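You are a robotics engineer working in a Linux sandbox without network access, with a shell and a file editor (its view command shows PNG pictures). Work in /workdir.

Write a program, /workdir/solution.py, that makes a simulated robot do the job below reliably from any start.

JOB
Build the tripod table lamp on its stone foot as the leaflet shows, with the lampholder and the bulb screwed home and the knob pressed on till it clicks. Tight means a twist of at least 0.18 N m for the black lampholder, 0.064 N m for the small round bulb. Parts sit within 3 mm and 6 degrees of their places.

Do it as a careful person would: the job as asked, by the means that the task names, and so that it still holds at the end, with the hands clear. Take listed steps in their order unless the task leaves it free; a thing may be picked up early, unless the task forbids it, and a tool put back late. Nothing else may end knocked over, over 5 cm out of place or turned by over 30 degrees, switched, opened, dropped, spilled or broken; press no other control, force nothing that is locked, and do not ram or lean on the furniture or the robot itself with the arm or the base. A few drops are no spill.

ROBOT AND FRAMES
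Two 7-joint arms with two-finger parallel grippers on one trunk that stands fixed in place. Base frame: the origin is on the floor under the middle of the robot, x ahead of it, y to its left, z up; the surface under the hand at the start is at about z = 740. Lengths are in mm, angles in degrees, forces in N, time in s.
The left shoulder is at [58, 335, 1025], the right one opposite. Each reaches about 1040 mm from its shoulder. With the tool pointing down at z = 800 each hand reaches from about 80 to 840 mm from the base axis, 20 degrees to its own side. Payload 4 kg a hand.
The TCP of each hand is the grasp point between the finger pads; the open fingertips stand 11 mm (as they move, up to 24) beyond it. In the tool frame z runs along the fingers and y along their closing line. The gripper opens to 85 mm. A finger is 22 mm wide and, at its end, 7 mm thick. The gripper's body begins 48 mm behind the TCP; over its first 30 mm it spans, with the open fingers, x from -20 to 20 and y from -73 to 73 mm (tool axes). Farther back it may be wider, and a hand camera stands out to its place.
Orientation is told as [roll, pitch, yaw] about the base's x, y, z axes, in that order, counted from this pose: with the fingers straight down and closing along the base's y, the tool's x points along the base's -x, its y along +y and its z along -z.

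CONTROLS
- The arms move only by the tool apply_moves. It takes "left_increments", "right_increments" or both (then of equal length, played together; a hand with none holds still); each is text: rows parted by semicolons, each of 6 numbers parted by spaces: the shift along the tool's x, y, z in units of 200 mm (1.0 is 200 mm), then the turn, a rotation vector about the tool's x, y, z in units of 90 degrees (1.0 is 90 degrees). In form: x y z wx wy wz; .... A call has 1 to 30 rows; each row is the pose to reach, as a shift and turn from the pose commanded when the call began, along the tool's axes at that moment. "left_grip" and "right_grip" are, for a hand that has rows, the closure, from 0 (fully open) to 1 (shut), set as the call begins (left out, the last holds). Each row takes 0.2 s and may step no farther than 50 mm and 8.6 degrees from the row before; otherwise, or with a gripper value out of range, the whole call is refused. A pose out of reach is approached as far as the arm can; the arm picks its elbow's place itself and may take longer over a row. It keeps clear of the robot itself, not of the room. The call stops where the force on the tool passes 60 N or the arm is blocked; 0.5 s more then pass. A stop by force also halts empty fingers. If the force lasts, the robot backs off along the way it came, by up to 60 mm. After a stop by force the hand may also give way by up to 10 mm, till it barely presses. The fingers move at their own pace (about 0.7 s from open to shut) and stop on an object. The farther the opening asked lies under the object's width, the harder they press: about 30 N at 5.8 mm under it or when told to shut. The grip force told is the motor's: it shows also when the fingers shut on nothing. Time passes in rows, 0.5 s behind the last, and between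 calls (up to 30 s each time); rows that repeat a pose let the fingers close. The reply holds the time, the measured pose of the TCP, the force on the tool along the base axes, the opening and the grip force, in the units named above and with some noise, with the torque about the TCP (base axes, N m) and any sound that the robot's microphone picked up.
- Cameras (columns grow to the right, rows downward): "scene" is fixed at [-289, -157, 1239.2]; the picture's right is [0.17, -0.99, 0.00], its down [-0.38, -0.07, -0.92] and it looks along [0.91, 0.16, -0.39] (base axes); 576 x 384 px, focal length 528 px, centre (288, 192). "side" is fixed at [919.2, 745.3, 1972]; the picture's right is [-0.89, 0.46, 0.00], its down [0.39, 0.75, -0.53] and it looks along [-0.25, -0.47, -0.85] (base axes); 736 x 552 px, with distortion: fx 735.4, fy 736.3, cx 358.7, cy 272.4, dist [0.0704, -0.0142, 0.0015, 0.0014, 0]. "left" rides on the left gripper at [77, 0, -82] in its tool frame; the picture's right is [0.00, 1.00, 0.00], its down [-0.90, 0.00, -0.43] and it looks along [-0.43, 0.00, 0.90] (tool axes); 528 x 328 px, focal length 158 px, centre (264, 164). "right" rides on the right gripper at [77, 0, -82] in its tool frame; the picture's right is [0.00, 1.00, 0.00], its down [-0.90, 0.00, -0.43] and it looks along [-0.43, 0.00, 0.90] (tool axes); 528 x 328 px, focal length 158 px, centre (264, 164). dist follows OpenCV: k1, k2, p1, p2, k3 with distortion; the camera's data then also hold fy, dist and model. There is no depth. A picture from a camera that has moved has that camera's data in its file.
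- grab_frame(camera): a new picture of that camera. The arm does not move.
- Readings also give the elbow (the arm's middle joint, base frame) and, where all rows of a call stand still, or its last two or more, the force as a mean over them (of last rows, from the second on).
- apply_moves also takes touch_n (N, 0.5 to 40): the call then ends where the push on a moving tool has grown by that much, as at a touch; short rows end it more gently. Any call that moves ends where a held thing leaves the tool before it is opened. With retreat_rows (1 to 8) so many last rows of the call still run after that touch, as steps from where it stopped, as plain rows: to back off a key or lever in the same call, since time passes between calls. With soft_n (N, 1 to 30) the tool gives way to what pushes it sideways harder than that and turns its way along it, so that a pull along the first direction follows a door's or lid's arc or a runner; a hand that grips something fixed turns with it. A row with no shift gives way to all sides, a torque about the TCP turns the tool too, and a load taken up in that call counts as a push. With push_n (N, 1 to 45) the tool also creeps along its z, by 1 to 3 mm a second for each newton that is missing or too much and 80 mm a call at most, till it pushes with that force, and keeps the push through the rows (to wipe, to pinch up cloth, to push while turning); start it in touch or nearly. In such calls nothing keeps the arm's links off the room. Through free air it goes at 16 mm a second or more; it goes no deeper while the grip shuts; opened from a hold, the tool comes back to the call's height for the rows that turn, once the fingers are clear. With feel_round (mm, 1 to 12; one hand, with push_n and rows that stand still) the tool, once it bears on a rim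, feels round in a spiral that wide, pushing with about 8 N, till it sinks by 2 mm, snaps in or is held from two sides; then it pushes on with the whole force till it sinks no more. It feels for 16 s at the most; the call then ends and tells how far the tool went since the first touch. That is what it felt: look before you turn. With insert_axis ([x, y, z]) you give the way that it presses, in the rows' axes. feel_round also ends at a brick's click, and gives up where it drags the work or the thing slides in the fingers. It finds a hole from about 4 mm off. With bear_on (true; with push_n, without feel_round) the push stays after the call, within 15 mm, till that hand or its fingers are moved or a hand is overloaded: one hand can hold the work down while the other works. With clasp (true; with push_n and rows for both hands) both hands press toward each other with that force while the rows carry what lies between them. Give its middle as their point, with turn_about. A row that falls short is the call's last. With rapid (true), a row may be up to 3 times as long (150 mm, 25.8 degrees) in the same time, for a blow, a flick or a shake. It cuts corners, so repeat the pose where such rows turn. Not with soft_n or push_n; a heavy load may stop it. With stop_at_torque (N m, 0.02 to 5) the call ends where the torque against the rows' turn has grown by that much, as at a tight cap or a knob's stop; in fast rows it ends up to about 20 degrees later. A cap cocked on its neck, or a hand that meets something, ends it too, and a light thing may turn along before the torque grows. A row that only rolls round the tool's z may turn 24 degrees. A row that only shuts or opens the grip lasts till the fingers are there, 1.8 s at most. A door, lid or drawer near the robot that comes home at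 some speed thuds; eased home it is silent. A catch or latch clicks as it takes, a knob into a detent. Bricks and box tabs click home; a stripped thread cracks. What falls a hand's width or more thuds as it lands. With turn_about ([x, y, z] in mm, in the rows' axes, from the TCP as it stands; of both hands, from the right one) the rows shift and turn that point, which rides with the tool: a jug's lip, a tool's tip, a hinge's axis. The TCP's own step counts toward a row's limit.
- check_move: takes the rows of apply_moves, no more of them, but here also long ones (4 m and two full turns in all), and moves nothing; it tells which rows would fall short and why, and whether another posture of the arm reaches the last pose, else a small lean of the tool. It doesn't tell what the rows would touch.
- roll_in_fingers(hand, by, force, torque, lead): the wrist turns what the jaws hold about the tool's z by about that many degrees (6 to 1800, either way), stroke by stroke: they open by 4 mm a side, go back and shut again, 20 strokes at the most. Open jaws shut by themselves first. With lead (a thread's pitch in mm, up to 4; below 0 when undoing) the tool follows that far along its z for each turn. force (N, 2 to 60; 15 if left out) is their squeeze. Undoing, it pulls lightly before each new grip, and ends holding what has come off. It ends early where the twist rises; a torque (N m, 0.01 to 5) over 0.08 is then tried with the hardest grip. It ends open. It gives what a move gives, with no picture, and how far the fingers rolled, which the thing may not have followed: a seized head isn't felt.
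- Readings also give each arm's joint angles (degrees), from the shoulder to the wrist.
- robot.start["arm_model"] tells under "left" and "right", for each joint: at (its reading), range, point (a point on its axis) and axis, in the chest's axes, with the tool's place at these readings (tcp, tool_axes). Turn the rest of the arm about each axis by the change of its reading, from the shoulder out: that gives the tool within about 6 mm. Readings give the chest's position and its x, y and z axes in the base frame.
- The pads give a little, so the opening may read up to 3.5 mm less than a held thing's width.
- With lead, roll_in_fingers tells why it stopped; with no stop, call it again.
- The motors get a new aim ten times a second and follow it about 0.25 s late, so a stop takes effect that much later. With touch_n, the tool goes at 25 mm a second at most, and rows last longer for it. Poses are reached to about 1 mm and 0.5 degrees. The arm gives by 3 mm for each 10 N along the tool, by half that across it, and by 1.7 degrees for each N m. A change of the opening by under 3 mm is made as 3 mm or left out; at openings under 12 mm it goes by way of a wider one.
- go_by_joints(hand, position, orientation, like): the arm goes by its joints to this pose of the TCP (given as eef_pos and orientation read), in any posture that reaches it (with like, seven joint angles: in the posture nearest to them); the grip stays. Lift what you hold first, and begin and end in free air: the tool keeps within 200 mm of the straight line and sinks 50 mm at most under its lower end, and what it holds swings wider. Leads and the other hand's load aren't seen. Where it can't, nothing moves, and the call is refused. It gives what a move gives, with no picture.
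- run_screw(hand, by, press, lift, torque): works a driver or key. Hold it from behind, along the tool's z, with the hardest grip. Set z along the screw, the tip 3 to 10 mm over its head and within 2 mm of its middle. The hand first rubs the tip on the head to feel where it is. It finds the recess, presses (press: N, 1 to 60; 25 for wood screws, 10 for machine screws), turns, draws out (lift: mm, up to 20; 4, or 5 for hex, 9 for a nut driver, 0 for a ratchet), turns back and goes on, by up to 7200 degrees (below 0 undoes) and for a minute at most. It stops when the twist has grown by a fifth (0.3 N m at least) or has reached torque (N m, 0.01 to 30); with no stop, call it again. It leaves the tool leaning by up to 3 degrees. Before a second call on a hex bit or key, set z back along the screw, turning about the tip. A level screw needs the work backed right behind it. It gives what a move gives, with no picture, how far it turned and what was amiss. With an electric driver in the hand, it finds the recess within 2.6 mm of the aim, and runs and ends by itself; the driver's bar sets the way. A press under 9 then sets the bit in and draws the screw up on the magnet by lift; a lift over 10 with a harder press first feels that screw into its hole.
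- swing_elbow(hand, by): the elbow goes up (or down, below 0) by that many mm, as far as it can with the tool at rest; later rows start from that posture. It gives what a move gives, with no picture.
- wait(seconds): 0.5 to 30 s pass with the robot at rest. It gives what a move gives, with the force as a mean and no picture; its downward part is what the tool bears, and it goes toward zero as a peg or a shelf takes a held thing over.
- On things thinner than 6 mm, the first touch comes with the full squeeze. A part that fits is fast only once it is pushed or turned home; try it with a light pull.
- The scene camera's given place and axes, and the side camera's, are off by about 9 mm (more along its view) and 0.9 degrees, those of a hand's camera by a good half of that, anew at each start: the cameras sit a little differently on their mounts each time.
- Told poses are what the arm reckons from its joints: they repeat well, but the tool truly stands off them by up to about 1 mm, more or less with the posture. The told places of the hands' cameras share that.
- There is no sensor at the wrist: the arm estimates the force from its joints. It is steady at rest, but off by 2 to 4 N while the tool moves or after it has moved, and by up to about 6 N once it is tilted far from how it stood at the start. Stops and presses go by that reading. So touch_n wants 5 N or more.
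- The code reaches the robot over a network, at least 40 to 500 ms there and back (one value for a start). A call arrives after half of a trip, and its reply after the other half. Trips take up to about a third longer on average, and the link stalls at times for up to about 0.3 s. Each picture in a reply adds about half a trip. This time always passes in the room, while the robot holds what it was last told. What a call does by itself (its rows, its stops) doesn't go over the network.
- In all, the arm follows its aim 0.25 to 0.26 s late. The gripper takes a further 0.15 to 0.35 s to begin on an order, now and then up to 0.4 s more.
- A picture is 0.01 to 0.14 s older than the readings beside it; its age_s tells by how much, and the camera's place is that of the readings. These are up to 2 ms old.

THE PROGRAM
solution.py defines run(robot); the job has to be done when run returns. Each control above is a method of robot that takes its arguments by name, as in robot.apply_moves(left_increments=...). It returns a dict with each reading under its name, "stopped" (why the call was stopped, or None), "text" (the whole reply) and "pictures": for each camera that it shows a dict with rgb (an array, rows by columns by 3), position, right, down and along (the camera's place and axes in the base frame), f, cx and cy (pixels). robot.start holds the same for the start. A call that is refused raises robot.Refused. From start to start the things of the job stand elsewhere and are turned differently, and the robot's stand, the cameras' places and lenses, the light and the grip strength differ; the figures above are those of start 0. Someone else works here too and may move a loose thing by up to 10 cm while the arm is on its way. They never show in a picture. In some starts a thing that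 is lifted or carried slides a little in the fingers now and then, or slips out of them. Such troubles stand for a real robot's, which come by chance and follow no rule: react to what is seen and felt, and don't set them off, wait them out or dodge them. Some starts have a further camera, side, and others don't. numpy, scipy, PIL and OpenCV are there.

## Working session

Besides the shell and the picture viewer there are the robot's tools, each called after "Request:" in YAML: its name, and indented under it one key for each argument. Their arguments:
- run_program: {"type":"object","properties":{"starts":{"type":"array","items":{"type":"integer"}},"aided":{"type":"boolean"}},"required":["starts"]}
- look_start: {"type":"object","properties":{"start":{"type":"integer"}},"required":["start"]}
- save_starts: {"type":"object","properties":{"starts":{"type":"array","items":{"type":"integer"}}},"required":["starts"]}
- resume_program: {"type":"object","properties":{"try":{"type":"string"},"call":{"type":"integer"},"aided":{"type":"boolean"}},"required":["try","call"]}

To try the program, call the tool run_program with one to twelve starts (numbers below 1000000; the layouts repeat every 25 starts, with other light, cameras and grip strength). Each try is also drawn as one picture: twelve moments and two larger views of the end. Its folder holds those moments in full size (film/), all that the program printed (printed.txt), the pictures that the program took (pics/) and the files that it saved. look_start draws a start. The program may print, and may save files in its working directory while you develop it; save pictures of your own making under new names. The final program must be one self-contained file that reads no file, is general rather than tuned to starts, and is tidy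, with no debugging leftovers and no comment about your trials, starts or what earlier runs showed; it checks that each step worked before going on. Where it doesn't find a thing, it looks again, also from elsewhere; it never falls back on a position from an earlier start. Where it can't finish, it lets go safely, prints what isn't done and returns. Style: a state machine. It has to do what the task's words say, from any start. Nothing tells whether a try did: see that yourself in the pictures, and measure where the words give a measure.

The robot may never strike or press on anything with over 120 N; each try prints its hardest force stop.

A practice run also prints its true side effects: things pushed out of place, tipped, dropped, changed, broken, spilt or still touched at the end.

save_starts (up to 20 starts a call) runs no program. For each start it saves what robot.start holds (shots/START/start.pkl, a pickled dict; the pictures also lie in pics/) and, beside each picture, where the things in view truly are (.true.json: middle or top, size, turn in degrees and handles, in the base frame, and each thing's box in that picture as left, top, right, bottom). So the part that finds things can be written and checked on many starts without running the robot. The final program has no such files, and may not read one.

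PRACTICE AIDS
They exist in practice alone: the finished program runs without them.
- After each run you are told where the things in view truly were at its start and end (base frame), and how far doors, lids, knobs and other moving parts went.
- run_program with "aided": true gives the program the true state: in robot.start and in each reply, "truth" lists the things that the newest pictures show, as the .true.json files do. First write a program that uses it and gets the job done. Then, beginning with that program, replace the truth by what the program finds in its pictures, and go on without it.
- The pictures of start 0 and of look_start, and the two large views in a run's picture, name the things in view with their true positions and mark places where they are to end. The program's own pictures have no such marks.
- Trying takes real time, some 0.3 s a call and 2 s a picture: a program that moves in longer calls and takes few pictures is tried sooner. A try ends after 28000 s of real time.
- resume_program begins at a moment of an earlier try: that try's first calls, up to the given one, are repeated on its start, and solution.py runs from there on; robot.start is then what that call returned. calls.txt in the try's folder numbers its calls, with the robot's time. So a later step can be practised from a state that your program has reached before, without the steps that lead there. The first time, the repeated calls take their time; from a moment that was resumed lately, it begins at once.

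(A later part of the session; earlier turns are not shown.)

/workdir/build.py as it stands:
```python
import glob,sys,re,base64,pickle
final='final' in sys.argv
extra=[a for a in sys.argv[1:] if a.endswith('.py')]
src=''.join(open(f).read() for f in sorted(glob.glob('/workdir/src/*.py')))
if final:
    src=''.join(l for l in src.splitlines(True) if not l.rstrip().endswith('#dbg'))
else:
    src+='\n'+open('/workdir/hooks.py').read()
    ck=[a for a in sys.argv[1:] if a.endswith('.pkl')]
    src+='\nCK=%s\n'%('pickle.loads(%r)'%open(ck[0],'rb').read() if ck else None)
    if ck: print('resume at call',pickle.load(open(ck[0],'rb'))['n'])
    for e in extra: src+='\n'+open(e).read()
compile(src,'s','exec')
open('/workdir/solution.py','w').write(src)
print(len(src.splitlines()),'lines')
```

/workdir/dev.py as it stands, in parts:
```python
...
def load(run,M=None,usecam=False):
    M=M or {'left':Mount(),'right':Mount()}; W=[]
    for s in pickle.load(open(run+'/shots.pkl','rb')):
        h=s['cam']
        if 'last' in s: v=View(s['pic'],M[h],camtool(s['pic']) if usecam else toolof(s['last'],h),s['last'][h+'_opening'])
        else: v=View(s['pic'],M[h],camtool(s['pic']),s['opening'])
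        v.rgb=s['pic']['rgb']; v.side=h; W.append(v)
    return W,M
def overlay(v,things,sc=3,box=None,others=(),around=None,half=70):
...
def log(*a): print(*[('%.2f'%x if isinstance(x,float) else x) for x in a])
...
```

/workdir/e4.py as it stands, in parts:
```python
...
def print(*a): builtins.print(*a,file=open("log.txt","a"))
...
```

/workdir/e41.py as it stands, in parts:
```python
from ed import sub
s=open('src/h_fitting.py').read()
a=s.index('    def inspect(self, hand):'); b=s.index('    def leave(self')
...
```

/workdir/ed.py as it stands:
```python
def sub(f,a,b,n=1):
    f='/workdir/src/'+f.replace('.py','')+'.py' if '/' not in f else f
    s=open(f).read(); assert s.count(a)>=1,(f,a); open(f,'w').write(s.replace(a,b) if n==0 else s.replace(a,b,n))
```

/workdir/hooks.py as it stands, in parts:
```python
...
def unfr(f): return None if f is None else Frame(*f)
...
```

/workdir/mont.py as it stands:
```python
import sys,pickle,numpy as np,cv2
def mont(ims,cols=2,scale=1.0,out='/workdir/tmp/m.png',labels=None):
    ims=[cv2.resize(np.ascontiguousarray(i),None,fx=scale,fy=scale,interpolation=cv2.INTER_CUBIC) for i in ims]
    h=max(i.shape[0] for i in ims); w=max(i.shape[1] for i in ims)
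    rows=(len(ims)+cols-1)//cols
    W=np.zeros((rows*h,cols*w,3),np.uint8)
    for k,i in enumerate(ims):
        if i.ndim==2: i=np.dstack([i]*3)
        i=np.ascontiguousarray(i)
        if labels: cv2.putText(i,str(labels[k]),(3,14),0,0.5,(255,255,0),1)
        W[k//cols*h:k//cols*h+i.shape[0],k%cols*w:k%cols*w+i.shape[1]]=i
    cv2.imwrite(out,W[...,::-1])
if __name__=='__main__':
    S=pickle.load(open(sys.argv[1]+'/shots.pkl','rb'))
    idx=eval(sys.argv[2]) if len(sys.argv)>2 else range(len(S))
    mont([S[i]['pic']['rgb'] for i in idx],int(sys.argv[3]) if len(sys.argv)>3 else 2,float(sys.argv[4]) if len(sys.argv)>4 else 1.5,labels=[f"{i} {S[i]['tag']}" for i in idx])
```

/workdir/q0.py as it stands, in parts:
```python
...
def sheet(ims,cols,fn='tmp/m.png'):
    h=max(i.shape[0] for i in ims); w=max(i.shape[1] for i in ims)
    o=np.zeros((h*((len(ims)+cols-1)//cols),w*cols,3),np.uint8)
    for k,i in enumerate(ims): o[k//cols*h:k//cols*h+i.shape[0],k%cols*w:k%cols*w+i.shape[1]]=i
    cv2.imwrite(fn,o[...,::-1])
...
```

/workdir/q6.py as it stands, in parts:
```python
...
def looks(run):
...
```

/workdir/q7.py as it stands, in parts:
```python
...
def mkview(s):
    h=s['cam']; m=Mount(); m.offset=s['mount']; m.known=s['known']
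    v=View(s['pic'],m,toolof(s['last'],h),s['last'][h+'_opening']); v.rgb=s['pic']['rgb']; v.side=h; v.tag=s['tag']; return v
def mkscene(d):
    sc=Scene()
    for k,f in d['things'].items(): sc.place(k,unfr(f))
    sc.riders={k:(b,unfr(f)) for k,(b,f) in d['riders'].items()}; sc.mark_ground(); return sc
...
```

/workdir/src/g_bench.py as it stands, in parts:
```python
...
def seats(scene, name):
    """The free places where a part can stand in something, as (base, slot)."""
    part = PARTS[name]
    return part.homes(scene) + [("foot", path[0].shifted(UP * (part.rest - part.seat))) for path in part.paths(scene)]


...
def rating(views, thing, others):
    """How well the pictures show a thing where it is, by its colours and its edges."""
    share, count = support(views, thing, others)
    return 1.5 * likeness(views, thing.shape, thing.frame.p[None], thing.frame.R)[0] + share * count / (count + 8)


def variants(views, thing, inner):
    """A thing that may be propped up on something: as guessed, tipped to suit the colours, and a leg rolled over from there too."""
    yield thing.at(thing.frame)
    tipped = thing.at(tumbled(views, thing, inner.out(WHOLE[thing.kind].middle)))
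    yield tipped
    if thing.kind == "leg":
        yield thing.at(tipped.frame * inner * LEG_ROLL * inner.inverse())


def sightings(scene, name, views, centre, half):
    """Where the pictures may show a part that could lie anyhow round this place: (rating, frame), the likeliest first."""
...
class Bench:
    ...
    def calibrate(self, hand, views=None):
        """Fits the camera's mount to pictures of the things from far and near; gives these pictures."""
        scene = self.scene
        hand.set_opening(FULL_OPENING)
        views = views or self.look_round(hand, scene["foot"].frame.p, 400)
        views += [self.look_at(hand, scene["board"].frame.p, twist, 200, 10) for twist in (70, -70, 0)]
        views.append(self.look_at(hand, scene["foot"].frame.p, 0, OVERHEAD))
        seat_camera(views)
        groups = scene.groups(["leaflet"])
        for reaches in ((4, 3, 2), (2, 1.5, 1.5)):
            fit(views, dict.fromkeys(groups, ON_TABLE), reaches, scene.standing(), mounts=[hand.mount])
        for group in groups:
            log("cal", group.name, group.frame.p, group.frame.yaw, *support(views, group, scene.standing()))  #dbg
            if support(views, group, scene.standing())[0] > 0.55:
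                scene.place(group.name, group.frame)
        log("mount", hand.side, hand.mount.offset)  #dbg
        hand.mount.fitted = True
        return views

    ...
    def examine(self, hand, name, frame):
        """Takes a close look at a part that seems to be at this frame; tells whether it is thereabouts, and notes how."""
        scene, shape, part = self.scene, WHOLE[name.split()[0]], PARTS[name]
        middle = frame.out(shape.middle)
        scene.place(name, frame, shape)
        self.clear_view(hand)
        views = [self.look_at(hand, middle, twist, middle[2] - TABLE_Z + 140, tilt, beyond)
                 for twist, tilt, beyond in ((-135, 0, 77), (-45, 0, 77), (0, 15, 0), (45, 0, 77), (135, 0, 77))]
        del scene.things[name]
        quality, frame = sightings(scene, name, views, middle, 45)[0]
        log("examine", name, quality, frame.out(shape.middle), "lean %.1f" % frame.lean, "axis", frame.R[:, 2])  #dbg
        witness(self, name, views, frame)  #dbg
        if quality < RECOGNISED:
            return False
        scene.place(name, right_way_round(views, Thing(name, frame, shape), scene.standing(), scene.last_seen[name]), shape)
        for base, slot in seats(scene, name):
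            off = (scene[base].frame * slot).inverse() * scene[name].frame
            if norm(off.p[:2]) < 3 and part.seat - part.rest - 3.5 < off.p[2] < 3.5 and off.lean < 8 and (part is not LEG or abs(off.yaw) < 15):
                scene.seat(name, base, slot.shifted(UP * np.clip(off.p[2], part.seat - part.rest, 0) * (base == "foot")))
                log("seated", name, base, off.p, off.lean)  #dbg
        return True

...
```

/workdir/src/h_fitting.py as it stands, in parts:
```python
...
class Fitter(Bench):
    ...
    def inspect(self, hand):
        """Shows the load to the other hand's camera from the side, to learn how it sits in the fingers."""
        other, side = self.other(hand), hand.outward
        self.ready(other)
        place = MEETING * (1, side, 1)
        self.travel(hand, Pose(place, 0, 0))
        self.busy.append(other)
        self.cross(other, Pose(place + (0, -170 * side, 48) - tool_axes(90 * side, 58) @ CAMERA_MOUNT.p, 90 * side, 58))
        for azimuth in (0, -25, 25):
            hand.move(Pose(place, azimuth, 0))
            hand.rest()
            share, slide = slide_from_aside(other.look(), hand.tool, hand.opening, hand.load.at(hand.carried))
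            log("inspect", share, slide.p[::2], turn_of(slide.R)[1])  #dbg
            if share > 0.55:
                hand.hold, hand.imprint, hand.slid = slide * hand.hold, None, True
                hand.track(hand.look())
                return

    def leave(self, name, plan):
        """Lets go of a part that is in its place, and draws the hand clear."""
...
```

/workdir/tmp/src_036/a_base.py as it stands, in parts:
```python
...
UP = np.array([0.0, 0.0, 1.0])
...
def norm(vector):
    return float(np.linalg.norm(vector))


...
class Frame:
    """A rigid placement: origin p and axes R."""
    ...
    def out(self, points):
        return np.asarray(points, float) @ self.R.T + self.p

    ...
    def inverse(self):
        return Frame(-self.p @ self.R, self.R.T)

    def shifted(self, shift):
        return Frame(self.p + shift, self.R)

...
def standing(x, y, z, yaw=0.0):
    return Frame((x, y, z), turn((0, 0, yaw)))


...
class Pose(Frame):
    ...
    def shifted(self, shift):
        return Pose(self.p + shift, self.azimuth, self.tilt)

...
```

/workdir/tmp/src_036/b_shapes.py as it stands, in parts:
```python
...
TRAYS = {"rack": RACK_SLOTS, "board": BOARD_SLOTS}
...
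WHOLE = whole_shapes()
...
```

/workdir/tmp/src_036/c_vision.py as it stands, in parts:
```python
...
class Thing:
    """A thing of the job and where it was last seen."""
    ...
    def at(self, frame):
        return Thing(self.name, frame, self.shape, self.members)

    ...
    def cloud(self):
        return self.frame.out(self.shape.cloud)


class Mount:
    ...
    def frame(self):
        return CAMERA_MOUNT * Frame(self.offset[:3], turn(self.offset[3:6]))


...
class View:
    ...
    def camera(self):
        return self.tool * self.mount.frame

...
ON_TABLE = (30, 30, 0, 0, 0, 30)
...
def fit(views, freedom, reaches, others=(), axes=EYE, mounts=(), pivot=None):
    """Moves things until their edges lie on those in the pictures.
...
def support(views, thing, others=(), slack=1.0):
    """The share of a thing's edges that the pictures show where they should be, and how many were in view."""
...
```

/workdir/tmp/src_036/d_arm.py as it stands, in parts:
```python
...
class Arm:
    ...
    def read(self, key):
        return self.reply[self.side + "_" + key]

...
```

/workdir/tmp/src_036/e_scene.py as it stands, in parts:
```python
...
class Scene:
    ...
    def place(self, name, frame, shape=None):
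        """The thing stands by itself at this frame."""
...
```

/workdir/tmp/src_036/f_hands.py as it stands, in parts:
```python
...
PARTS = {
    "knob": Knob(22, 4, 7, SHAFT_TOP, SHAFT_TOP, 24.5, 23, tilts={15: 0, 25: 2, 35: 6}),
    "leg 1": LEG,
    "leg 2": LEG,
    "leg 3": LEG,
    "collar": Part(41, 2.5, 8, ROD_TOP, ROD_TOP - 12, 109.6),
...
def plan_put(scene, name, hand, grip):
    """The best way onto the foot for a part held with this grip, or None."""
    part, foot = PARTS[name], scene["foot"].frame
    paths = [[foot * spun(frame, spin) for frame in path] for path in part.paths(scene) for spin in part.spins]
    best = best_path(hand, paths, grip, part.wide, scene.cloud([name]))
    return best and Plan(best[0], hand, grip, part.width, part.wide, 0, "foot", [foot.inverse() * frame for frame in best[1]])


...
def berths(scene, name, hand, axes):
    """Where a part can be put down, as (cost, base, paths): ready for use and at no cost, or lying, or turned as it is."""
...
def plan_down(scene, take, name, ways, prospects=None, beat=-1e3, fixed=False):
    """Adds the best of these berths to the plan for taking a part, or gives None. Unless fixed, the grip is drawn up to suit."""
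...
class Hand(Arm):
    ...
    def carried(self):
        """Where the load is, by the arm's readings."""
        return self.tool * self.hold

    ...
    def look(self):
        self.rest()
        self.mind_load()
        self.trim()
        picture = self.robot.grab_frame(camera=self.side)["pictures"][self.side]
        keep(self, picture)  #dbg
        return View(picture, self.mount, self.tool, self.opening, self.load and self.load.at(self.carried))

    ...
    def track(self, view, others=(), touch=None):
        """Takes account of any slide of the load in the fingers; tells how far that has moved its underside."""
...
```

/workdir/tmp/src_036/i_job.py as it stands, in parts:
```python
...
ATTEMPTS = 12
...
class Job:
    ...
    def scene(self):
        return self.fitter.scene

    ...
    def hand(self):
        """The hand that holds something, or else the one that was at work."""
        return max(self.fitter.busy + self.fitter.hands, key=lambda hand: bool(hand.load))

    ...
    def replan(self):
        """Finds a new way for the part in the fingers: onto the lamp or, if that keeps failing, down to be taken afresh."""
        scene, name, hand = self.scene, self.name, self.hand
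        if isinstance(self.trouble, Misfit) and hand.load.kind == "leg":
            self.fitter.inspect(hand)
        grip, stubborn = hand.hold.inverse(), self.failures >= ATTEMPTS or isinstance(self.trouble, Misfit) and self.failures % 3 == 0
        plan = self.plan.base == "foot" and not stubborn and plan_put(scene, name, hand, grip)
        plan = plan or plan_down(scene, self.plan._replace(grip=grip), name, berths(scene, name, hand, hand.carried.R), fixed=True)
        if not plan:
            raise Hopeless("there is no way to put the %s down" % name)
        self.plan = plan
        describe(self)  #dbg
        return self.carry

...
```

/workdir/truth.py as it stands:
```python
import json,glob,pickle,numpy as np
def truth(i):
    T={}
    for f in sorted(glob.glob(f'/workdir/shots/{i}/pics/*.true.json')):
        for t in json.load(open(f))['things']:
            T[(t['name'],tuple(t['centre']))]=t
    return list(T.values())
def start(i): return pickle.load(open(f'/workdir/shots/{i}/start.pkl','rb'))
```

```bash
cd /workdir && cat hooks.py && echo ------- && cat x10.py && echo ------- && cat q13.py && echo ---- && cat q7.py && echo ---- && cat ed.py sm.py lg.sh && ls runs | tail -20
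```

```text
import pickle,time,builtins,os,sys,traceback
np.set_printoptions(precision=2,suppress=True,linewidth=170)
SHOTS=[]; T0=time.time(); TAG=['']
def log(*a):
    builtins.print('[%d|%d]'%(time.time()-T0,len(SHOTS)),*[('%.2f'%x if isinstance(x,float) else x) for x in a],file=open('log.txt','a'))
def keep(hand,picture):
    SHOTS.append(dict(tag=TAG[0],cam=hand.side,pic=picture,last={k:v for k,v in hand.reply.items() if k not in('pictures','text','truth')},mount=hand.mount.offset.copy(),load=hand.load and (hand.load.name,hand.hold.p,hand.hold.R),known=hand.mount.known))
def dump():
    pickle.dump(SHOTS,open('shots.pkl','wb'))
def note(hand,what=''):
    r=hand.reply; snd=[l for l in r['text'].splitlines() if 'sound' in l.lower() or 'heard' in l.lower()]
    log(what,hand.side,'p',hand.tool.p,'d',hand.tool.p-hand.aim.p,'F',hand.force,'op',hand.opening,'g',hand.read('gripper_force'),'stop',r['stopped'],snd,'J',np.round(hand.read('joint angles')).astype(int),'ease %.0f tw %.0f'%(hand.ease(hand.aim),hand.twist(hand.aim)))
class Traced:
    def __init__(s,robot): s.robot=robot; s.start=robot.start; s.Refused=robot.Refused; s.n=0; s.truth=None
    def __getattr__(s,name):
        f=getattr(s.robot,name)
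        def call(**k):
            r=f(**k); s.n+=1
            if name=='grab_frame':
                txt='#%d'%len(SHOTS); T=r.get('truth'); s.truth=T.get('things',T) if isinstance(T,dict) else T
            else:
                h=k.get('hand') or ('left' if 'left_increments' in k else 'right' if 'right_increments' in k else None)
                a={x:(('%d rows -> '%(y.count(';')+1))+str(np.array([float(q) for q in y.split(';')[-1].split()])*[200,200,200,90,90,90]) if x.endswith('increments') else y) for x,y in k.items()}
                extra=[l for l in r['text'].splitlines() if not l.startswith(('left_','right_','chest','t: ','left joints allow','right joints allow'))]
                txt='%s'%a
                if h and h+'_eef_pos' in r: txt+='\n      => t%s p%s o%s F%s T%s op%s J%s'%(r['t'],r[h+'_eef_pos'],r[h+'_orientation'],r[h+'_wrist_force'],r[h+'_torque'],r[h+'_opening'],np.round(r[h+'_joint angles']).astype(int))
                if extra: txt+='\n      !! '+' | '.join(extra)
            builtins.print(s.n,name,txt,file=open('trace.txt','a'))
            return r
        return call

def start_no():
    try: return int(os.getcwd().split('start')[-1])
    except Exception: return 0

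def fr(f): return None if f is None else (f.p,f.R)
def unfr(f): return None if f is None else Frame(*f)
def checkpoint(J,state):
    B=J.fitter; name=state.__name__
    if name not in('site','choose','insert','fasten','recover','take_stock'): return
    P=J.plan
    d=dict(n=B.robot.n,state=name,things={k:fr(t.frame) for k,t in B.scene.things.items()},riders={k:(b,fr(f)) for k,(b,f) in B.scene.riders.items()},top=B.scene.unseen_top,ground=B.scene.ground and B.scene.ground.corners,
       hands=[dict(aim=(h.aim.p,h.aim.azimuth,h.aim.tilt),mount=(h.mount.offset,h.mount.known,h.mount.fitted),load=h.load and h.load.name,hold=fr(h.hold),slid=h.slid,imprint=h.load and h.imprint and {k:v for k,v in h.imprint.__dict__.items() if k!='shape'},held_at=h.held_at) for h in B.hands],busy=[h.side for h in B.busy],
       plan=P and (P.worth,P.hand.side,fr(P.grip),P.width,P.wide,P.spin,P.base,[fr(f) for f in P.path]),whole=[k for k,t in B.scene.things.items() if t.shape is WHOLE.get(t.kind)],last_seen={k:fr(f) for k,f in B.scene.last_seen.items()},fallen=B.fallen,trouble=J.trouble and (type(J.trouble).__name__,str(J.trouble),getattr(J.trouble,'name',None)),
       plain={k:v for k,v in J.__dict__.items() if isinstance(v,(bool,int,float,str,list,set))})
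    fn='ck_%03d_%s_%s.pkl'%(B.robot.n,name,(J.to_do or [''])[0].replace(' ',''))
    pickle.dump(d,open(fn,'wb'))
    if name in('choose','recover'): dump()
def restore(J,d):
    B=J.fitter; B.scene.unseen_top=d['top']; B.scene.ground=None if d.get('ground') is None else Solid(d['ground'])
    for k,f in d['things'].items(): B.scene.place(k,unfr(f),WHOLE[k.split()[0]] if k in d.get('whole',()) else None)
    B.scene.riders={k:(b,unfr(f)) for k,(b,f) in d['riders'].items()}
    for h,s in zip(B.hands,d['hands']):
        h.aim=Pose(*s['aim']); h.mount.offset,h.mount.known,h.mount.fitted=s['mount']; h.load=s['load'] and Thing(s['load'],Frame()); h.hold=unfr(s['hold']); h.slid=s.get('slid',False); h.held_at=s['held_at']
        if s.get('imprint'): h.imprint=Imprint.__new__(Imprint); h.imprint.__dict__.update(s['imprint']); h.imprint.shape=WHOLE[h.load.kind]
    B.busy=[h for h in B.hands if h.side in d['busy']]; B.robot.n=d['n']; J.__dict__.update(d['plain']); B.fallen=d.get('fallen',set()); B.scene.last_seen={k:unfr(f) for k,f in d.get('last_seen',{}).items()}
    if d['plan'] and len(d['plan'])==5: w,side,g,sp,path=d['plan']; p=PARTS[J.name]; d['plan']=(w,side,g,p.width,p.wide,sp,'foot',path)
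    if d['plan']: w,side,g,wd,wi,sp,base,path=d['plan']; J.plan=Plan(w,next(h for h in B.hands if h.side==side),unfr(g),wd,wi,sp,base,[unfr(f) for f in path])
    if d['trouble']: c,m,n=d['trouble']; J.trouble=Moved(n) if c=='Moved' else globals().get(c,Trouble)(m)
    for h in B.hands: h.rest()
    return getattr(J,d['state'])
LOOKS=[]
NAMES={'knob':'knob','collar':'collar','bead':'bead','sleeve':'neck sleeve','cup':'cup','holder':'lampholder','cover':'cover','bulb':'bulb','tube':'tube','shade':'lampshade','leg':'lamp leg'}
def witness(B,name,views,frame):
    kind=name.split()[0]; m=frame.out(WHOLE[kind].middle); sc=B.scene
    T=[t for t in getattr(B.robot,'truth',None) or [] if NAMES[kind] in t['name']]
    t=min(T,key=lambda t:norm(t['centre']-m),default=None)
    if t: log('   true',np.array(t['centre']),'tilt',t['tilt'],'yaw',t['yaw'],'err',m-t['centre'])
    LOOKS.append(dict(name=name,shots=(len(SHOTS)-len(views),len(SHOTS)),true=t,frame=fr(frame),things={k:fr(x.frame) for k,x in sc.things.items()},riders={k:(b,fr(x)) for k,(b,x) in sc.riders.items()},last=fr(sc.last_seen[name])))
    pickle.dump(LOOKS,open('looks.pkl','wb'))
def describe(J):
    P=J.plan
    if P.base!='foot':
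        pick=levelled(spun(J.scene[J.name].frame,P.spin)*P.grip).tilt if J.name in J.scene.things else None
        log('retrieve',J.name,'to',P.base,P.path[0].p,'lean %.0f'%P.path[0].lean,'pick',pick,'put',levelled(P.path[0]*P.grip).tilt,'width',P.width,'worth',P.worth)
def run(robot):
    J=Job(Traced(robot))
    if CK:
        first=restore(J,CK); J.survey=first
    try: J.run()
    except Exception: log(traceback.format_exc())
    log('END',J.to_do); dump()
-------
ORDER=list(PARTS); NO=start_no(); RNG=np.random.default_rng(NO)
DROP={n for i,n in enumerate(ORDER) if (i-NO)%3==0}; DOUBT={n for i,n in enumerate(ORDER) if (i-NO)%3==1}
if CK: DROP=DOUBT=set()
_aim=Fitter.aim
def aim(s,name,plan):
    if plan.base=='foot' and name in DROP:
        DROP.discard(name); h=plan.hand; g=h.aim; f=s.scene['foot'].frame.p
        q=g.p+(f-g.p)*RNG.uniform(0.0,0.8)+np.r_[RNG.uniform(-50,50,2),0]
        s.travel(h,h.aloft(h.within_reach(h.unwound(Pose(np.r_[q[:2],g.p[2]],g.azimuth,g.tilt)),5)))
        way=unit((f-g.p)*(1,1,0))*RNG.uniform(0,20)
        h.play([h.within_reach(h.aim.shifted(way*k)) for k in (1,2,3)],min(85,plan.width+8)); h.play([h.aim],0); log('DROP',name,h.tool.p); h.mind_load()
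    _aim(s,name,plan)
Fitter.aim=aim
_sip=Fitter.seen_in_place
def sip(s,name,hand):
    ok=_sip(s,name,hand)
    if name in DOUBT: DOUBT.discard(name); log('DOUBT',name); return False
    return ok
Fitter.seen_in_place=sip
-------
exec(open('q7.py').read().split("SPEC=")[0])
import glob
for r in sorted(glob.glob('runs/035_*/looks.pkl')):
    L=pickle.load(open(r,'rb')); S=pickle.load(open(r.replace('looks','shots'),'rb'))
    for d in L:
        sc=mkscene(d); N=[mkview(s) for s in S[slice(*d['shots'])]]; kind=d['name'].split()[0]; g=unfr(d['frame']).out(WHOLE[kind].middle)
        F=sightings(sc,d['name'],N,g,45)
        seat=[q for q,f in F if any(norm(f.p-(sc[b].frame*s).p)<3 and f.lean<4 for b,s in seats(sc,d['name']))]
        print(r[5:17],d['name'],d['shots'],[('%.2f'%q,np.round(f.out(WHOLE[kind].middle)).tolist(),int(f.lean)) for q,f in F[:3]],'seat',np.round(seat[:3],2))
----
exec(open('q0.py').read())
from multiprocessing import Pool
cv2.setNumThreads(1)
def mkview(s):
    h=s['cam']; m=Mount(); m.offset=s['mount']; m.known=s['known']
    v=View(s['pic'],m,toolof(s['last'],h),s['last'][h+'_opening']); v.rgb=s['pic']['rgb']; v.side=h; v.tag=s['tag']; return v
def mkscene(d):
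    sc=Scene()
    for k,f in d['things'].items(): sc.place(k,unfr(f))
    sc.riders={k:(b,unfr(f)) for k,(b,f) in d['riders'].items()}; sc.mark_ground(); return sc
def cases(spec):
    out=[]
    for r in spec:
        fn='tmp/cases/'+r+'.pkl'
        if not os.path.exists(fn):
            S=pickle.load(open('runs/'+r+'/shots.pkl','rb')); o=[]
            if os.path.exists('runs/'+r+'/drops.pkl'):
                for d in pickle.load(open('runs/'+r+'/drops.pkl','rb')):
                    if d['near'][1]>d['near'][0]: d.update(guess=d['p']+np.array([6,-5,0]),S=S[slice(*d['near'])],run=r); o.append(d)
            elif os.path.exists('runs/'+r+'/looks.pkl'):
                seen=[]
                for d in pickle.load(open('runs/'+r+'/looks.pkl','rb')):
                    if not d['true'] or d['shots'][1]>len(S): continue
                    d.update(p=np.array(d['true']['centre']),guess=unfr(d['frame']).out(WHOLE[d['name'].split()[0]].middle),S=S[slice(*d['shots'])],run=r)
                    if norm((d['guess']-d['p'])[:2])<30 and sum(norm(d['p']-q)<2 for q in seen)<2 and not ('leg' in d['name'] and d['true']['tilt']<5 and unfr(d['frame']).lean>30): o.append(d); seen.append(d['p'])
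            pickle.dump(o,open(fn,'wb'))
        out+=pickle.load(open(fn,'rb'))
    return out
def one(i):
    d=C[i]; t0=time.time(); kind=d['name'].split()[0]; sh=WHOLE[kind]; sc=mkscene(d); N=[mkview(s) for s in d['S']]
    F=sightings(sc,d['name'],N,d['guess'],45); q,f=F[0]
    import io,contextlib
    with contextlib.redirect_stdout(io.StringIO()) as o: f=right_way_round(N,Thing(d['name'],f,sh),sc.standing(),unfr(d['last']) if 'last' in d else Frame())
    t=Thing(d['name'],f,sh); s,n=support(N,t,sc.standing()); e=f.out(sh.middle)-d['p']
    pickle.dump(fr(f),open('tmp/cases/fit_%s_%d.pkl'%(d['run'],d['S'][0]['last']['t']),'wb'))
    ims=[overlay(v,[t],4,others=sc.standing(),around=d['p'],half=(80 if kind in('leg','shade','tube') else 40)*len(N)//4) for v in N[1:3]]
    ims=[label(cv2.resize(im,(240,240),interpolation=cv2.INTER_AREA),'%d %.2f'%(i,q)) for im in ims]
    tl=d['true']['tilt']; bad=norm(e)>3 or abs(tl-f.lean)>8 and not(kind in EITHER_WAY_UP and abs(180-tl-f.lean)<8)
    return '%2d %s %-7s tilt %3d | q %.2f sup %.2f/%d lean %.0f err %s %s %.0fs %s'%(i,d['run'][-3:],d['name'],tl,q,s,n,f.lean,np.round(e,1),o.getvalue().strip(),time.time()-t0,'<<<' if bad else ''),ims
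SPEC='034_start161,034_start163,032_start150,032_start151,033_start160,029_start135,029_start141,029_start145,029_start138'
if __name__=='__main__':
    C=cases((SPEC if sys.argv[1]=='all' else sys.argv[1]).split(',')); sel=eval(sys.argv[2]) if len(sys.argv)>2 else range(len(C))
    with Pool(2) as P: R=P.map(one,list(sel),1)
    for l,_ in R: print(l)
    sheet(sum([r[1] for r in R],[]),8)
----
def sub(f,a,b,n=1):
    f='/workdir/src/'+f.replace('.py','')+'.py' if '/' not in f else f
    s=open(f).read(); assert s.count(a)>=1,(f,a); open(f,'w').write(s.replace(a,b) if n==0 else s.replace(a,b,n))
import sys,re,glob
for r in sorted(sum([glob.glob('runs/'+a+'*') for a in sys.argv[1:]],[])):
    print('##',r[5:],end=' '); line=''
    for l in open(r+'/log.txt'):
        m=re.match(r'\[\d+\|(\d+)\] (.*)',l)
        if not m:
            if 'Error' in l: line+=' !!'+l.strip()
            continue
        n,t=m.groups(); t=re.sub(r' +',' ',t).replace('[ ','[').replace(' ]',']')
        if t.startswith('====='):
            w=t.split(); line+=' | '+''.join(w[1:-4])[:4]+':'+w[-4][0]+'%d'%float(w[-3])+('i' if abs(float(w[-2]))>90 else '')+('(%d)'%float(w[-1]) if float(w[-1])<-12 else '')
        elif t.startswith('try'): line+=' %.0f'%float(re.search(r'level (\S+)',t).group(1))
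        elif t.startswith('track') and 'SLID' in t:
            v=re.search(r'turn (\S+) under \[(.*?)\] margin (\S+)',t); u=[float(x) for x in v.group(2).split()]
            line+=' S(%.1f,z%.1f,%s°,m%.0f)'%((u[0]**2+u[1]**2)**.5,u[2],v.group(1),float(v.group(3)))
        elif t.startswith(('TROUBLE','DROP','LOST','END','retrieve')): line+=' <<#%s %s>>'%(n,t[:110].replace('TROUBLE ',''))
        elif t.startswith('check'):
            w=t.split()
            if float(w[-2])<0.6: line+=' C%s/%s'%(w[-2],w[-1])
    print(line)
#!/bin/bash
sed 's/the force on the tool changed by as much as was asked; the commanded pose now lies on the row.s line, as far along as the tool got/TOUCH/; s/ J \[.*//; s/  */ /g; s/\[ /[/g; s/ \]/]/g' runs/$1/log.txt | grep -v "${2:-zzzz}" | cut -c1-${3:-200}
030_start135
031_start135
032_start150
032_start151
033_start160
033_start161
034_start161
034_start163
035_start176
035_start177
035_start180
035_start181
035_start183
035_start185
035_start186
035_start194
036_start201
036_start205
036_start212
036_start215
```

```bash
cd /workdir && cat > /tmp/e.py <<'EOF'
from ed import sub
sub('g_bench','''    found, props = [], cKDTree(scene.cloud())
    guesses = [(Thing(name, scene[base].frame * slot), Frame()) for base, slot in seats(scene, name)]
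    for thing in [thing.at(thing.frame) for thing, _ in guesses]:
        fit(views, {thing: (0.7, 0.7, 1, 0, 0, 1)}, (2, 1.5), others)
        found.append((rating(views, thing, others) + 0.3, thing.frame))
''','''    seated, found, props = [], [], cKDTree(scene.cloud())
    guesses = [(Thing(name, scene[base].frame * slot), Frame()) for base, slot in seats(scene, name)]
    guesses = [guess for guess in guesses if norm((guess[0].frame.out(WHOLE[kind].middle) - centre)[:2]) < half + 40]
    for thing in [thing.at(thing.frame) for thing, _ in guesses]:
        fit(views, {thing: (0.7, 0.7, 1, 0, 0, 1)}, (2, 1.5), others)
        seated.append((rating(views, thing, others) + 0.3 * close, thing.frame))
''')
sub('g_bench','''    return sorted(found, key=lambda entry: -entry[0])


def right''','''    parts = cKDTree(scene.cloud(set(scene.things) - set(PARTS)))
    found = [(quality - np.mean(parts.query(frame.out(WHOLE[kind].cloud))[0] < 3), frame) for quality, frame in found]
    return sorted(seated + found, key=lambda entry: -entry[0])


def right''')
EOF
PYTHONPATH=/workdir python3 /tmp/e.py && python3 build.py && cat q0.py && cat > q15.py <<'EOF'
exec(open('q7.py').read().split("SPEC=")[0])
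import glob
J=[]
for r in sorted(sum([glob.glob('runs/%s*/looks.pkl'%a) for a in sys.argv[1:]],[])):
    L=pickle.load(open(r,'rb')); S=pickle.load(open(r.replace('looks','shots'),'rb'))
    for d in L:
        if d['shots'][1]<=len(S): J.append((r,d,S[slice(*d['shots'])]))
def job(i):
    r,d,S=J[i]
    sc=mkscene(d); N=[mkview(s) for s in S]; kind=d['name'].split()[0]
    g=np.mean([v.camera.p for v in N[:2]+N[3:]],axis=0); g0=unfr(d['frame']).out(WHOLE[kind].middle)
    if norm((g-g0)[:2])<25: g=g0
    if 'settle' in globals(): settle(sc,N,g)
    F=sightings(sc,d['name'],N,g,45)
    seat=[q for q,f in F if any(norm(f.p-(sc[b].frame*s).p)<3 and f.lean<4 for b,s in seats(sc,d['name']))]
    t=d['true']
    return ' '.join(map(str,[i,r[5:17],d['name'],d['shots'],'was',np.round(g0),'true',t and (np.round(t['centre']),t['tilt']),[('%.2f'%q,np.round(f.out(WHOLE[kind].middle)).astype(int).tolist(),int(f.lean)) for q,f in F[:2]],'seat',np.round(seat[:2],2)]))
with Pool(2) as P:
    for l in P.imap(job,range(len(J))): print(l,flush=True)
EOF
time python3 q15.py 036
```

```text
2591 lines
exec(open('dev.py').read())
DROPS=[]
def load_drops(runs):
    out=[]
    for r in runs:
        W=loadk('runs/'+r)
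        for d in pickle.load(open('runs/'+r+'/drops.pkl','rb')):
            sc=Scene()
            for k,f in d['things'].items(): sc.place(k,unfr(f))
            sc.riders={k:(b,unfr(f)) for k,(b,f) in d['riders'].items()}
            sc.mark_ground()
            d.update(run=r,scene=sc,F=W[slice(*d['far'])],N=W[slice(*d['near'])]); out.append(d)
    return out
def crop(v,p,half,sc):
    u=np.clip(v.project(np.array(p,float))[0],half,v.size-half).astype(int)
    return cv2.resize(v.rgb[u[1]-half:u[1]+half,u[0]-half:u[0]+half],None,fx=sc,fy=sc,interpolation=cv2.INTER_CUBIC)
def sheet(ims,cols,fn='tmp/m.png'):
    h=max(i.shape[0] for i in ims); w=max(i.shape[1] for i in ims)
    o=np.zeros((h*((len(ims)+cols-1)//cols),w*cols,3),np.uint8)
    for k,i in enumerate(ims): o[k//cols*h:k//cols*h+i.shape[0],k%cols*w:k%cols*w+i.shape[1]]=i
    cv2.imwrite(fn,o[...,::-1])
def label(im,t):
    im=np.ascontiguousarray(im); cv2.putText(im,t,(2,11),0,0.4,(255,255,0),1); return im
0 036_start201 knob (19, 24) was [ 587. -231.  769.] true (array([ 588., -232.,  770.]), 0) [('2.03', [587, -231, 769], 0), ('2.03', [587, -231, 769], 1)] seat [0.4  0.07]
1 036_start201 leg 1 (36, 41) was [ 642. -255.  804.] true (array([ 643., -256.,  805.]), 0) [('2.54', [642, -255, 804], 0), ('2.21', [641, -254, 805], 0)] seat [2.54 2.21]
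2 036_start201 leg 3 (53, 58) was [ 695. -167.  760.] true (array([ 695., -169.,  760.]), 82) [('1.89', [695, -167, 760], 83), ('1.89', [695, -167, 760], 83)] seat [ 0.27 -0.04]
3 036_start201 leg 3 (61, 66) was [488. -64. 749.] true (array([488., -64., 749.]), 67) [('1.89', [488, -64, 749], 67), ('1.79', [488, -64, 748], 67)] seat []
4 036_start201 leg 3 (78, 83) was [674. -15. 803.] true (array([674., -16., 804.]), 3) [('2.44', [674, -15, 803], 2), ('2.17', [674, -15, 804], 2)] seat [2.44 2.17]
5 036_start201 collar (101, 106) was [ 627. -229.  858.] true (array([ 626., -231.,  858.]), 0) [('0.99', [597, -104, 772], 90), ('0.98', [592, -91, 762], 138)] seat []
6 036_start201 sleeve (118, 123) was [ 608. -208.  867.] true (array([ 119., -120.,   53.]), 90) [('0.99', [574, -110, 746], 90), ('0.96', [586, -107, 759], 90)] seat []
7 036_start201 sleeve (126, 131) was [ 614. -230.  857.] true (array([ 119., -120.,   53.]), 90) [('1.35', [562, -87, 747], 80), ('1.20', [593, -118, 745], 85)] seat []
8 036_start201 sleeve (140, 145) was [579. -50. 748.] true (array([ 119., -120.,   53.]), 90) [('1.31', [597, -44, 747], 88), ('1.25', [597, -44, 748], 88)] seat []
9 036_start201 cover (146, 151) was [ 480. -138.  762.] true (array([502., -73., 757.]), 90) [('0.69', [480, -138, 762], 77), ('0.69', [479, -136, 762], 82)] seat []
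10 036_start201 cover (154, 159) was [ 355. -312.  756.] true (array([502., -73., 757.]), 90) [('0.59', [387, -248, 824], 0), ('0.58', [355, -314, 756], 90)] seat []
11 036_start201 cover (162, 167) was [501. -73. 756.] true (array([502., -73., 757.]), 90) [('1.61', [501, -73, 756], 90), ('1.56', [501, -72, 756], 90)] seat []
12 036_start201 sleeve (168, 173) was [623. -54. 747.] true (array([ 119., -120.,   53.]), 90) [('1.27', [631, -67, 748], 88), ('1.02', [605, -44, 746], 96)] seat []
13 036_start201 sleeve (173, 178) was [601. -58. 747.] true (array([ 119., -120.,   53.]), 90) [('1.18', [583, -47, 748], 92), ('0.90', [613, -65, 751], 91)] seat []
14 036_start201 sleeve (193, 198) was [ 625. -223.  898.] true (array([ 119., -120.,   53.]), 90) [('1.17', [626, -230, 895], 11), ('1.17', [633, -230, 903], 97)] seat [1.15 0.75]
15 036_start201 sleeve (198, 203) was [596. -58. 747.] true (array([ 119., -120.,   53.]), 90) [('1.01', [622, -53, 747], 94), ('0.86', [616, -70, 751], 94)] seat []
16 036_start201 sleeve (206, 211) was [ 633. -221.  870.] true (array([ 119., -120.,   53.]), 90) [('1.32', [625, -221, 897], 89), ('1.17', [627, -231, 894], 109)] seat [1.06 0.59]
17 036_start201 sleeve (223, 228) was [596. -45. 748.] true (array([ 119., -120.,   53.]), 90) [('1.43', [599, -45, 748], 90), ('1.43', [595, -45, 749], 90)] seat []
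18 036_start205 cover (21, 26) was [444. -67. 756.] true (array([349., -96., 774.]), 0) [('0.83', [444, -67, 756], 90), ('0.80', [441, -64, 756], 90)] seat []
19 036_start205 cover (29, 34) was [349. -96. 774.] true (array([349., -96., 774.]), 0) [('2.25', [349, -96, 774], 0), ('2.20', [349, -96, 774], 0)] seat []
20 036_start205 leg 1 (46, 51) was [719.  30. 745.] true (array([718.,  31., 745.]), 90) [('2.01', [718, 31, 745], 90), ('2.00', [719, 32, 745], 90)] seat []
21 036_start205 leg 1 (54, 59) was [720. 149. 745.] true (array([720., 149., 745.]), 90) [('1.95', [720, 149, 745], 90), ('1.90', [720, 150, 745], 90)] seat []
22 036_start205 leg 1 (65, 70) was [512.  40. 804.] true (array([511.,  40., 804.]), 3) [('2.39', [512, 40, 804], 2), ('2.09', [512, 40, 804], 2)] seat [2.39 2.09]
23 036_start205 leg 1 (71, 76) was [509.  42. 804.] true (array([509.,  42., 804.]), 5) [('2.07', [509, 42, 804], 4), ('2.04', [509, 42, 803], 4)] seat [1.85 1.59]
24 036_start205 leg 1 (77, 82) was [511.  44. 799.] true (array([508.,  42., 804.]), 5) [('1.73', [511, 44, 799], 5), ('1.72', [510, 39, 804], 2)] seat [1.72 1.5 ]
25 036_start205 leg 1 (115, 120) was [506.  34. 803.] true (array([506.,  33., 804.]), 3) [('2.47', [506, 34, 803], 2), ('2.12', [506, 34, 803], 2)] seat [2.47 2.12]
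26 036_start205 leg 2 (138, 143) was [ 600. -138.  804.] true (array([ 600., -138.,  805.]), 1) [('2.53', [600, -138, 804], 0), ('2.16', [600, -138, 804], 0)] seat [2.53 2.16]
27 036_start205 collar (155, 160) was [677.   0. 748.] true (array([677.,   0., 748.]), 0) [('2.29', [677, 0, 748], 0), ('2.16', [677, 0, 748], 1)] seat []
28 036_start205 bead (172, 177) was [ 629. -134.  874.] true (array([ 629., -134.,  874.]), 0) [('2.22', [629, -134, 874], 0), ('1.66', [629, -134, 874], 0)] seat [2.22 1.66]
29 036_start205 cup (189, 194) was [684. 122. 746.] true (array([683., 122., 746.]), 0) [('2.05', [684, 122, 746], 0), ('2.01', [684, 122, 746], 180)] seat []
30 036_start205 bulb (218, 223) was [ 403. -205.  756.] true (array([ 402., -206.,  756.]), 73) [('1.89', [403, -205, 756], 74), ('1.79', [403, -205, 756], 71)] seat [0.36 0.05]
31 036_start205 bulb (226, 231) was [ 661. -330.  773.] true (array([ 661., -329.,  773.]), 0) [('1.61', [661, -330, 773], 0), ('1.46', [659, -329, 774], 8)] seat []
32 036_start205 tube (243, 248) was [ 630. -134.  946.] true (array([ 630., -134.,  946.]), 0) [('2.00', [630, -134, 946], 0), ('1.64', [630, -134, 946], 0)] seat [2.   1.64]
33 036_start212 leg 2 (42, 47) was [679.  51. 745.] true (array([680.,  52., 745.]), 90) [('1.97', [679, 51, 745], 90), ('1.94', [680, 51, 745], 90)] seat [0.4  0.11]
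34 036_start212 leg 2 (50, 55) was [514.  11. 745.] true (array([513.,  10., 745.]), 90) [('2.07', [514, 11, 745], 90), ('1.98', [514, 11, 745], 90)] seat []
35 036_start212 cover (56, 61) was [427. -91. 774.] true (array([427., -91., 774.]), 0) [('2.27', [427, -91, 774], 0), ('2.24', [427, -91, 774], 0)] seat []
36 036_start212 leg 2 (66, 71) was [743. 126. 814.] true (array([739., 122., 804.]), 3) [('1.91', [652, 161, 803], 2), ('1.60', [652, 161, 804], 2)] seat [1.91 1.6 ]
37 036_start215 leg 2 (41, 46) was [709. 105. 797.] true (array([714., 110., 804.]), 3) [('1.77', [578, -6, 766], 92), ('1.77', [578, -6, 766], 92)] seat [0.51 0.22]
38 036_start215 cover (47, 52) was [465. -14. 774.] true (array([465., -14., 774.]), 0) [('2.26', [465, -14, 774], 0), ('2.23', [465, -14, 774], 0)] seat []
real	2m11.407s
user	4m16.828s
sys	0m0.446s
```

```bash
cd /workdir && cat > /tmp/e.py <<'EOF'
from ed import sub
sub('g_bench','''def variants(views, thing, inner):''','''def settle(scene, views, names, mounts=()):
    """Fits these things, with what stands in them, to the pictures; one that they do not show well stays where it was."""
    groups = [scene.group(name) for name in names]
    for reaches in ((4, 3, 2), (2, 1.5, 1.5)) if groups else ():
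        fit(views, dict.fromkeys(groups, ON_TABLE), reaches, scene.standing(), mounts=mounts)
    for group in groups:
        log("settle", group.name, group.frame.p - scene[group.name].frame.p, group.frame.yaw, *support(views, group, scene.standing()))  #dbg
        if support(views, group, scene.standing())[0] > 0.55:
            scene.place(group.name, group.frame)


def variants(views, thing, inner):''')
sub('g_bench','''        groups = scene.groups(["leaflet"])
        for reaches in ((4, 3, 2), (2, 1.5, 1.5)):
            fit(views, dict.fromkeys(groups, ON_TABLE), reaches, scene.standing(), mounts=[hand.mount])
        for group in groups:
            log("cal", group.name, group.frame.p, group.frame.yaw, *support(views, group, scene.standing()))  #dbg
            if support(views, group, scene.standing())[0] > 0.55:
                scene.place(group.name, group.frame)
''','''        settle(scene, views, [group.name for group in scene.groups(["leaflet"])], [hand.mount])
''')
sub('g_bench','''        del scene.things[name]
''','''        del scene.things[name]
        settle(scene, views, [base for base in ("foot", *TRAYS) if norm((scene[base].frame.p - middle)[:2]) < 100])
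''')
sub('g_bench','''                scene.seat(name, base, slot.shifted(UP * np.clip(off.p[2], part.seat - part.rest, 0) * (base == "foot")))
''','''                scene.seat(name, base, slot.shifted(UP * np.clip(off.p[2], part.seat - part.rest, 0)) if base == "foot" else slot * off)
''')
sub('h_fitting','''"""Shows the load to the other hand's camera from the side, to learn how it sits in the fingers."""''','''"""Shows the load to the other hand's camera from the side; tells whether that showed how it sits in the fingers."""''')
sub('h_fitting','''                hand.track(hand.look())
                return
''','''                hand.track(hand.look())
                return True
        return False
''')
sub('i_job','''        if isinstance(self.trouble, Misfit) and hand.load.kind == "leg":
            self.fitter.inspect(hand)
        grip, stubborn = hand.hold.inverse(), self.failures >= ATTEMPTS or isinstance(self.trouble, Misfit) and self.failures % 3 == 0
        plan = self.plan.base == "foot" and not stubborn and plan_put(scene, name, hand, grip)
        plan = plan or plan_down(scene, self.plan._replace(grip=grip), name, berths(scene, name, hand, hand.carried.R), fixed=True)
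''','''        stubborn = self.failures >= ATTEMPTS
        if isinstance(self.trouble, Misfit):
            stubborn |= hand.load.kind == "leg" and not self.fitter.inspect(hand) or self.failures % 3 == 0
        grip, ways = hand.hold.inverse(), [way for way in berths(scene, name, hand, hand.carried.R) if not (stubborn and way[1])]
        plan = self.plan.base == "foot" and not stubborn and plan_put(scene, name, hand, grip)
        plan = plan or plan_down(scene, self.plan._replace(grip=grip), name, ways, fixed=True)
''')
EOF
PYTHONPATH=/workdir python3 /tmp/e.py && python3 build.py && sed -i "s/if 'settle' in globals(): settle(sc,N,g)/settle(sc,N,[b for b in ('foot',*TRAYS) if norm((sc[b].frame.p-g)[:2])<100])/; s/if norm((g-g0)\[:2\])<25: g=g0/if norm((g-g0)[:2])<25 or d['name']!='leg 2': g=g0/; s/P.imap(job,range(len(J)))/P.imap(job,eval(os.environ.get('I','range(len(J))')))/" q15.py && I="[1,4,5,14,19,22,23,24,25,26,28,32,35,36,37]" python3 q15.py 036; cat dev.py | head -30
```

```text
2599 lines
1 036_start201 leg 1 (36, 41) was [ 642. -255.  804.] true (array([ 643., -256.,  805.]), 0) [('2.51', [642, -255, 803], 0), ('2.21', [641, -254, 805], 0)] seat [2.51 2.21]
4 036_start201 leg 3 (78, 83) was [674. -15. 803.] true (array([674., -16., 804.]), 3) [('2.44', [674, -15, 803], 2), ('2.15', [674, -15, 804], 2)] seat [2.44 2.15]
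5 036_start201 collar (101, 106) was [ 627. -229.  858.] true (array([ 626., -231.,  858.]), 0) [('2.21', [627, -229, 858], 0), ('1.92', [627, -229, 858], 1)] seat [2.21 1.92]
14 036_start201 sleeve (193, 198) was [ 625. -223.  898.] true (array([ 119., -120.,   53.]), 90) [('1.28', [626, -231, 896], 89), ('1.16', [625, -228, 890], 0)] seat [1.16 0.53]
19 036_start205 cover (29, 34) was [349. -96. 774.] true (array([349., -96., 774.]), 0) [('2.25', [349, -96, 774], 0), ('2.20', [349, -96, 774], 0)] seat []
22 036_start205 leg 1 (65, 70) was [512.  40. 804.] true (array([511.,  40., 804.]), 3) [('2.39', [512, 40, 804], 2), ('2.08', [512, 40, 804], 2)] seat [2.39 2.08]
23 036_start205 leg 1 (71, 76) was [509.  42. 804.] true (array([509.,  42., 804.]), 5) [('2.07', [509, 42, 803], 4), ('1.80', [511, 39, 803], 2)] seat [1.8  1.51]
24 036_start205 leg 1 (77, 82) was [511.  44. 799.] true (array([508.,  42., 804.]), 5) [('1.80', [509, 42, 802], 16), ('1.73', [510, 39, 805], 2)] seat [1.73 1.5 ]
25 036_start205 leg 1 (115, 120) was [506.  34. 803.] true (array([506.,  33., 804.]), 3) [('2.47', [506, 34, 803], 2), ('2.12', [506, 34, 803], 2)] seat [2.47 2.12]
26 036_start205 leg 2 (138, 143) was [ 600. -138.  804.] true (array([ 600., -138.,  805.]), 1) [('2.53', [600, -138, 804], 0), ('2.17', [600, -138, 804], 0)] seat [2.53 2.17]
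28 036_start205 bead (172, 177) was [ 629. -134.  874.] true (array([ 629., -134.,  874.]), 0) [('2.22', [629, -134, 874], 0), ('1.66', [629, -134, 874], 0)] seat [2.22 1.66]
32 036_start205 tube (243, 248) was [ 630. -134.  946.] true (array([ 630., -134.,  946.]), 0) [('2.00', [630, -134, 946], 0), ('1.64', [630, -134, 946], 0)] seat [2.   1.64]
35 036_start212 cover (56, 61) was [427. -91. 774.] true (array([427., -91., 774.]), 0) [('2.27', [427, -91, 774], 0), ('2.24', [427, -91, 774], 0)] seat []
36 036_start212 leg 2 (66, 71) was [743. 126. 814.] true (array([739., 122., 804.]), 3) [('1.91', [652, 161, 803], 2), ('1.60', [652, 161, 804], 2)] seat [1.91 1.6 ]
37 036_start215 leg 2 (41, 46) was [709. 105. 797.] true (array([714., 110., 804.]), 3) [('1.79', [578, -6, 765], 91), ('1.77', [578, -6, 765], 91)] seat [0.41 0.14]
settle rack [ 0.34 -0.47  0.  ] -141.63 0.84 240
settle foot [-1.24  0.12  0.  ] 122.06 0.77 1088
settle board [-0.04 -0.02  0.  ] -126.33 0.89 951
settle rack [-0.26 -0.21  0.  ] -133.46 0.93 528
settle rack [ 0.25 -0.    0.  ] -133.61 0.88 533
settle foot [ 0.63 -0.18  0.  ] 127.71 0.71 1158
settle foot [ 0.33 -0.16  0.  ] 118.68 0.54 1065
settle rack [-0.19 -0.44  0.  ] -141.44 0.89 316
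settle foot [-0.03 -0.51  0.  ] 122.28 0.83 676
settle foot [0.55 0.45 0.  ] 122.06 0.70 880
settle rack [-0.63  0.44  0.  ] -133.54 0.93 527
settle rack [ 0.04 -0.08  0.  ] -133.79 0.92 517
settle foot [0.34 0.09 0.  ] 127.71 0.78 810
settle board [0.14 0.07 0.  ] -137.74 0.94 835
settle foot [-1.14  0.19  0.  ] 132.30 0.84 664
import pickle,glob,time,sys,os,json
src=''.join(open(f).read() for f in sorted(glob.glob('/workdir/src/*.py')))
exec(compile(src,'all','exec'))
from mont import mont
from truth import truth,start
np.set_printoptions(precision=2,suppress=True,linewidth=160)
def toolof(r,h): return Frame(r[h+'_eef_pos'],Rotation.from_euler('xyz',r[h+'_orientation'],degrees=True).as_matrix()@np.diag([-1.,1,-1]))
def camtool(p):
    u,_,vt=np.linalg.svd(np.array([p['right'],p['down'],p['along']]).T)
    return Frame(p['position'],u@vt)*CAMERA_MOUNT.inverse()
def load(run,M=None,usecam=False):
    M=M or {'left':Mount(),'right':Mount()}; W=[]
    for s in pickle.load(open(run+'/shots.pkl','rb')):
        h=s['cam']
        if 'last' in s: v=View(s['pic'],M[h],camtool(s['pic']) if usecam else toolof(s['last'],h),s['last'][h+'_opening'])
        else: v=View(s['pic'],M[h],camtool(s['pic']),s['opening'])
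        v.rgb=s['pic']['rgb']; v.side=h; W.append(v)
    return W,M
def overlay(v,things,sc=3,box=None,others=(),around=None,half=70):
    im=cv2.resize(np.clip(v.image,0,255).astype(np.uint8),None,fx=sc,fy=sc,interpolation=cv2.INTER_CUBIC)
    for t in things:
        P,n,s,g,_,_=v.edges(t,1.5,others)
        for u,a,b in zip((v.project(P)[0]+.5)*sc-.5,s,g):
            cv2.circle(im,(int(round(u[0])),int(round(u[1]))),1,(0,255,0) if abs(a)<1 and b>6 else (255,0,255),-1)
    if around is not None:
        u=np.clip(v.project(np.array(around,float))[0],half,v.size-half).astype(int); box=(u[0]-half,u[1]-half,u[0]+half,u[1]+half)
    if box: im=im[box[1]*sc:box[3]*sc,box[0]*sc:box[2]*sc]
    return im
def cal0():
    offs,things=pickle.load(open('/workdir/tmp/cal0.pkl','rb'))
```

```bash
cd /workdir && cat > q16.py <<'EOF'
exec(open('q7.py').read().split("SPEC=")[0])
r='runs/'+sys.argv[1]+'/looks.pkl'
L=pickle.load(open(r,'rb')); S=pickle.load(open(r.replace('looks','shots'),'rb'))
d=[d for d in L if d['shots'][0]==int(sys.argv[2])][0]
sc=mkscene(d); N=[mkview(s) for s in S[slice(*d['shots'])]]; kind=d['name'].split()[0]; g=unfr(d['frame']).out(WHOLE[kind].middle)
settle(sc,N,[b for b in ('foot',*TRAYS) if norm((sc[b].frame.p-g)[:2])<100])
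F=sightings(sc,d['name'],N,g,45); print(d['true'])
ims=[]
for q,f in F[:6]: print(q,f.p,f.R[:,2],f.yaw,f.lean,support(N,Thing(d['name'],f,WHOLE[kind]),sc.standing()))
for q,f in F[:2]:
    ims+=[cv2.resize(overlay(v,[Thing(d['name'],f,WHOLE[kind])],3,others=sc.standing(),around=g,half=70),(330,330),interpolation=cv2.INTER_AREA) for v in N]
sheet(ims,5)
EOF
python3 q16.py 036_start205 77
```

```text
settle rack [ 0.04 -0.08  0.  ] -133.79 0.92 517
{'name': 'oak lamp leg', 'centre': [508.0, 42.0, 804.0], 'size': [53.0, 10.0, 114.0], 'yaw': 46.0, 'tilt': 5, 'foot_top_z': [746.0, 863.0]}
1.8048252814826555 [530.9   53.58 746.3 ] [-0.24  0.14  0.96] 67.65028049585659 16.002515025669986 (0.5971177859272031, 278)
1.726417994323465 [525.1   56.34 748.62] [-0.03 -0.04  1.  ] 48.32567358506652 2.869999999999948 (0.3493188373571905, 287)
1.650974634601497 [534.35  67.46 753.39] [-0.44 -0.67  0.6 ] -89.61996158671447 53.12709217523157 (0.4102386953204952, 291)
1.4995603591246924 [524.76  57.99 747.8 ] [-0.03 -0.04  1.  ] 49.789539240760504 2.869999999999948 (0.31990746697075934, 278)
1.4702405460053138 [524.54  60.06 750.56] [-0.02 -0.1   0.99] 43.58569002992715 6.125329196462748 (0.33552602992482594, 279)
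1.077788493310385 [545.01  72.09 737.04] [-0.62 -0.55  0.56] -129.49013798067685 55.80639873554277 (0.4384085052269549, 242)
```

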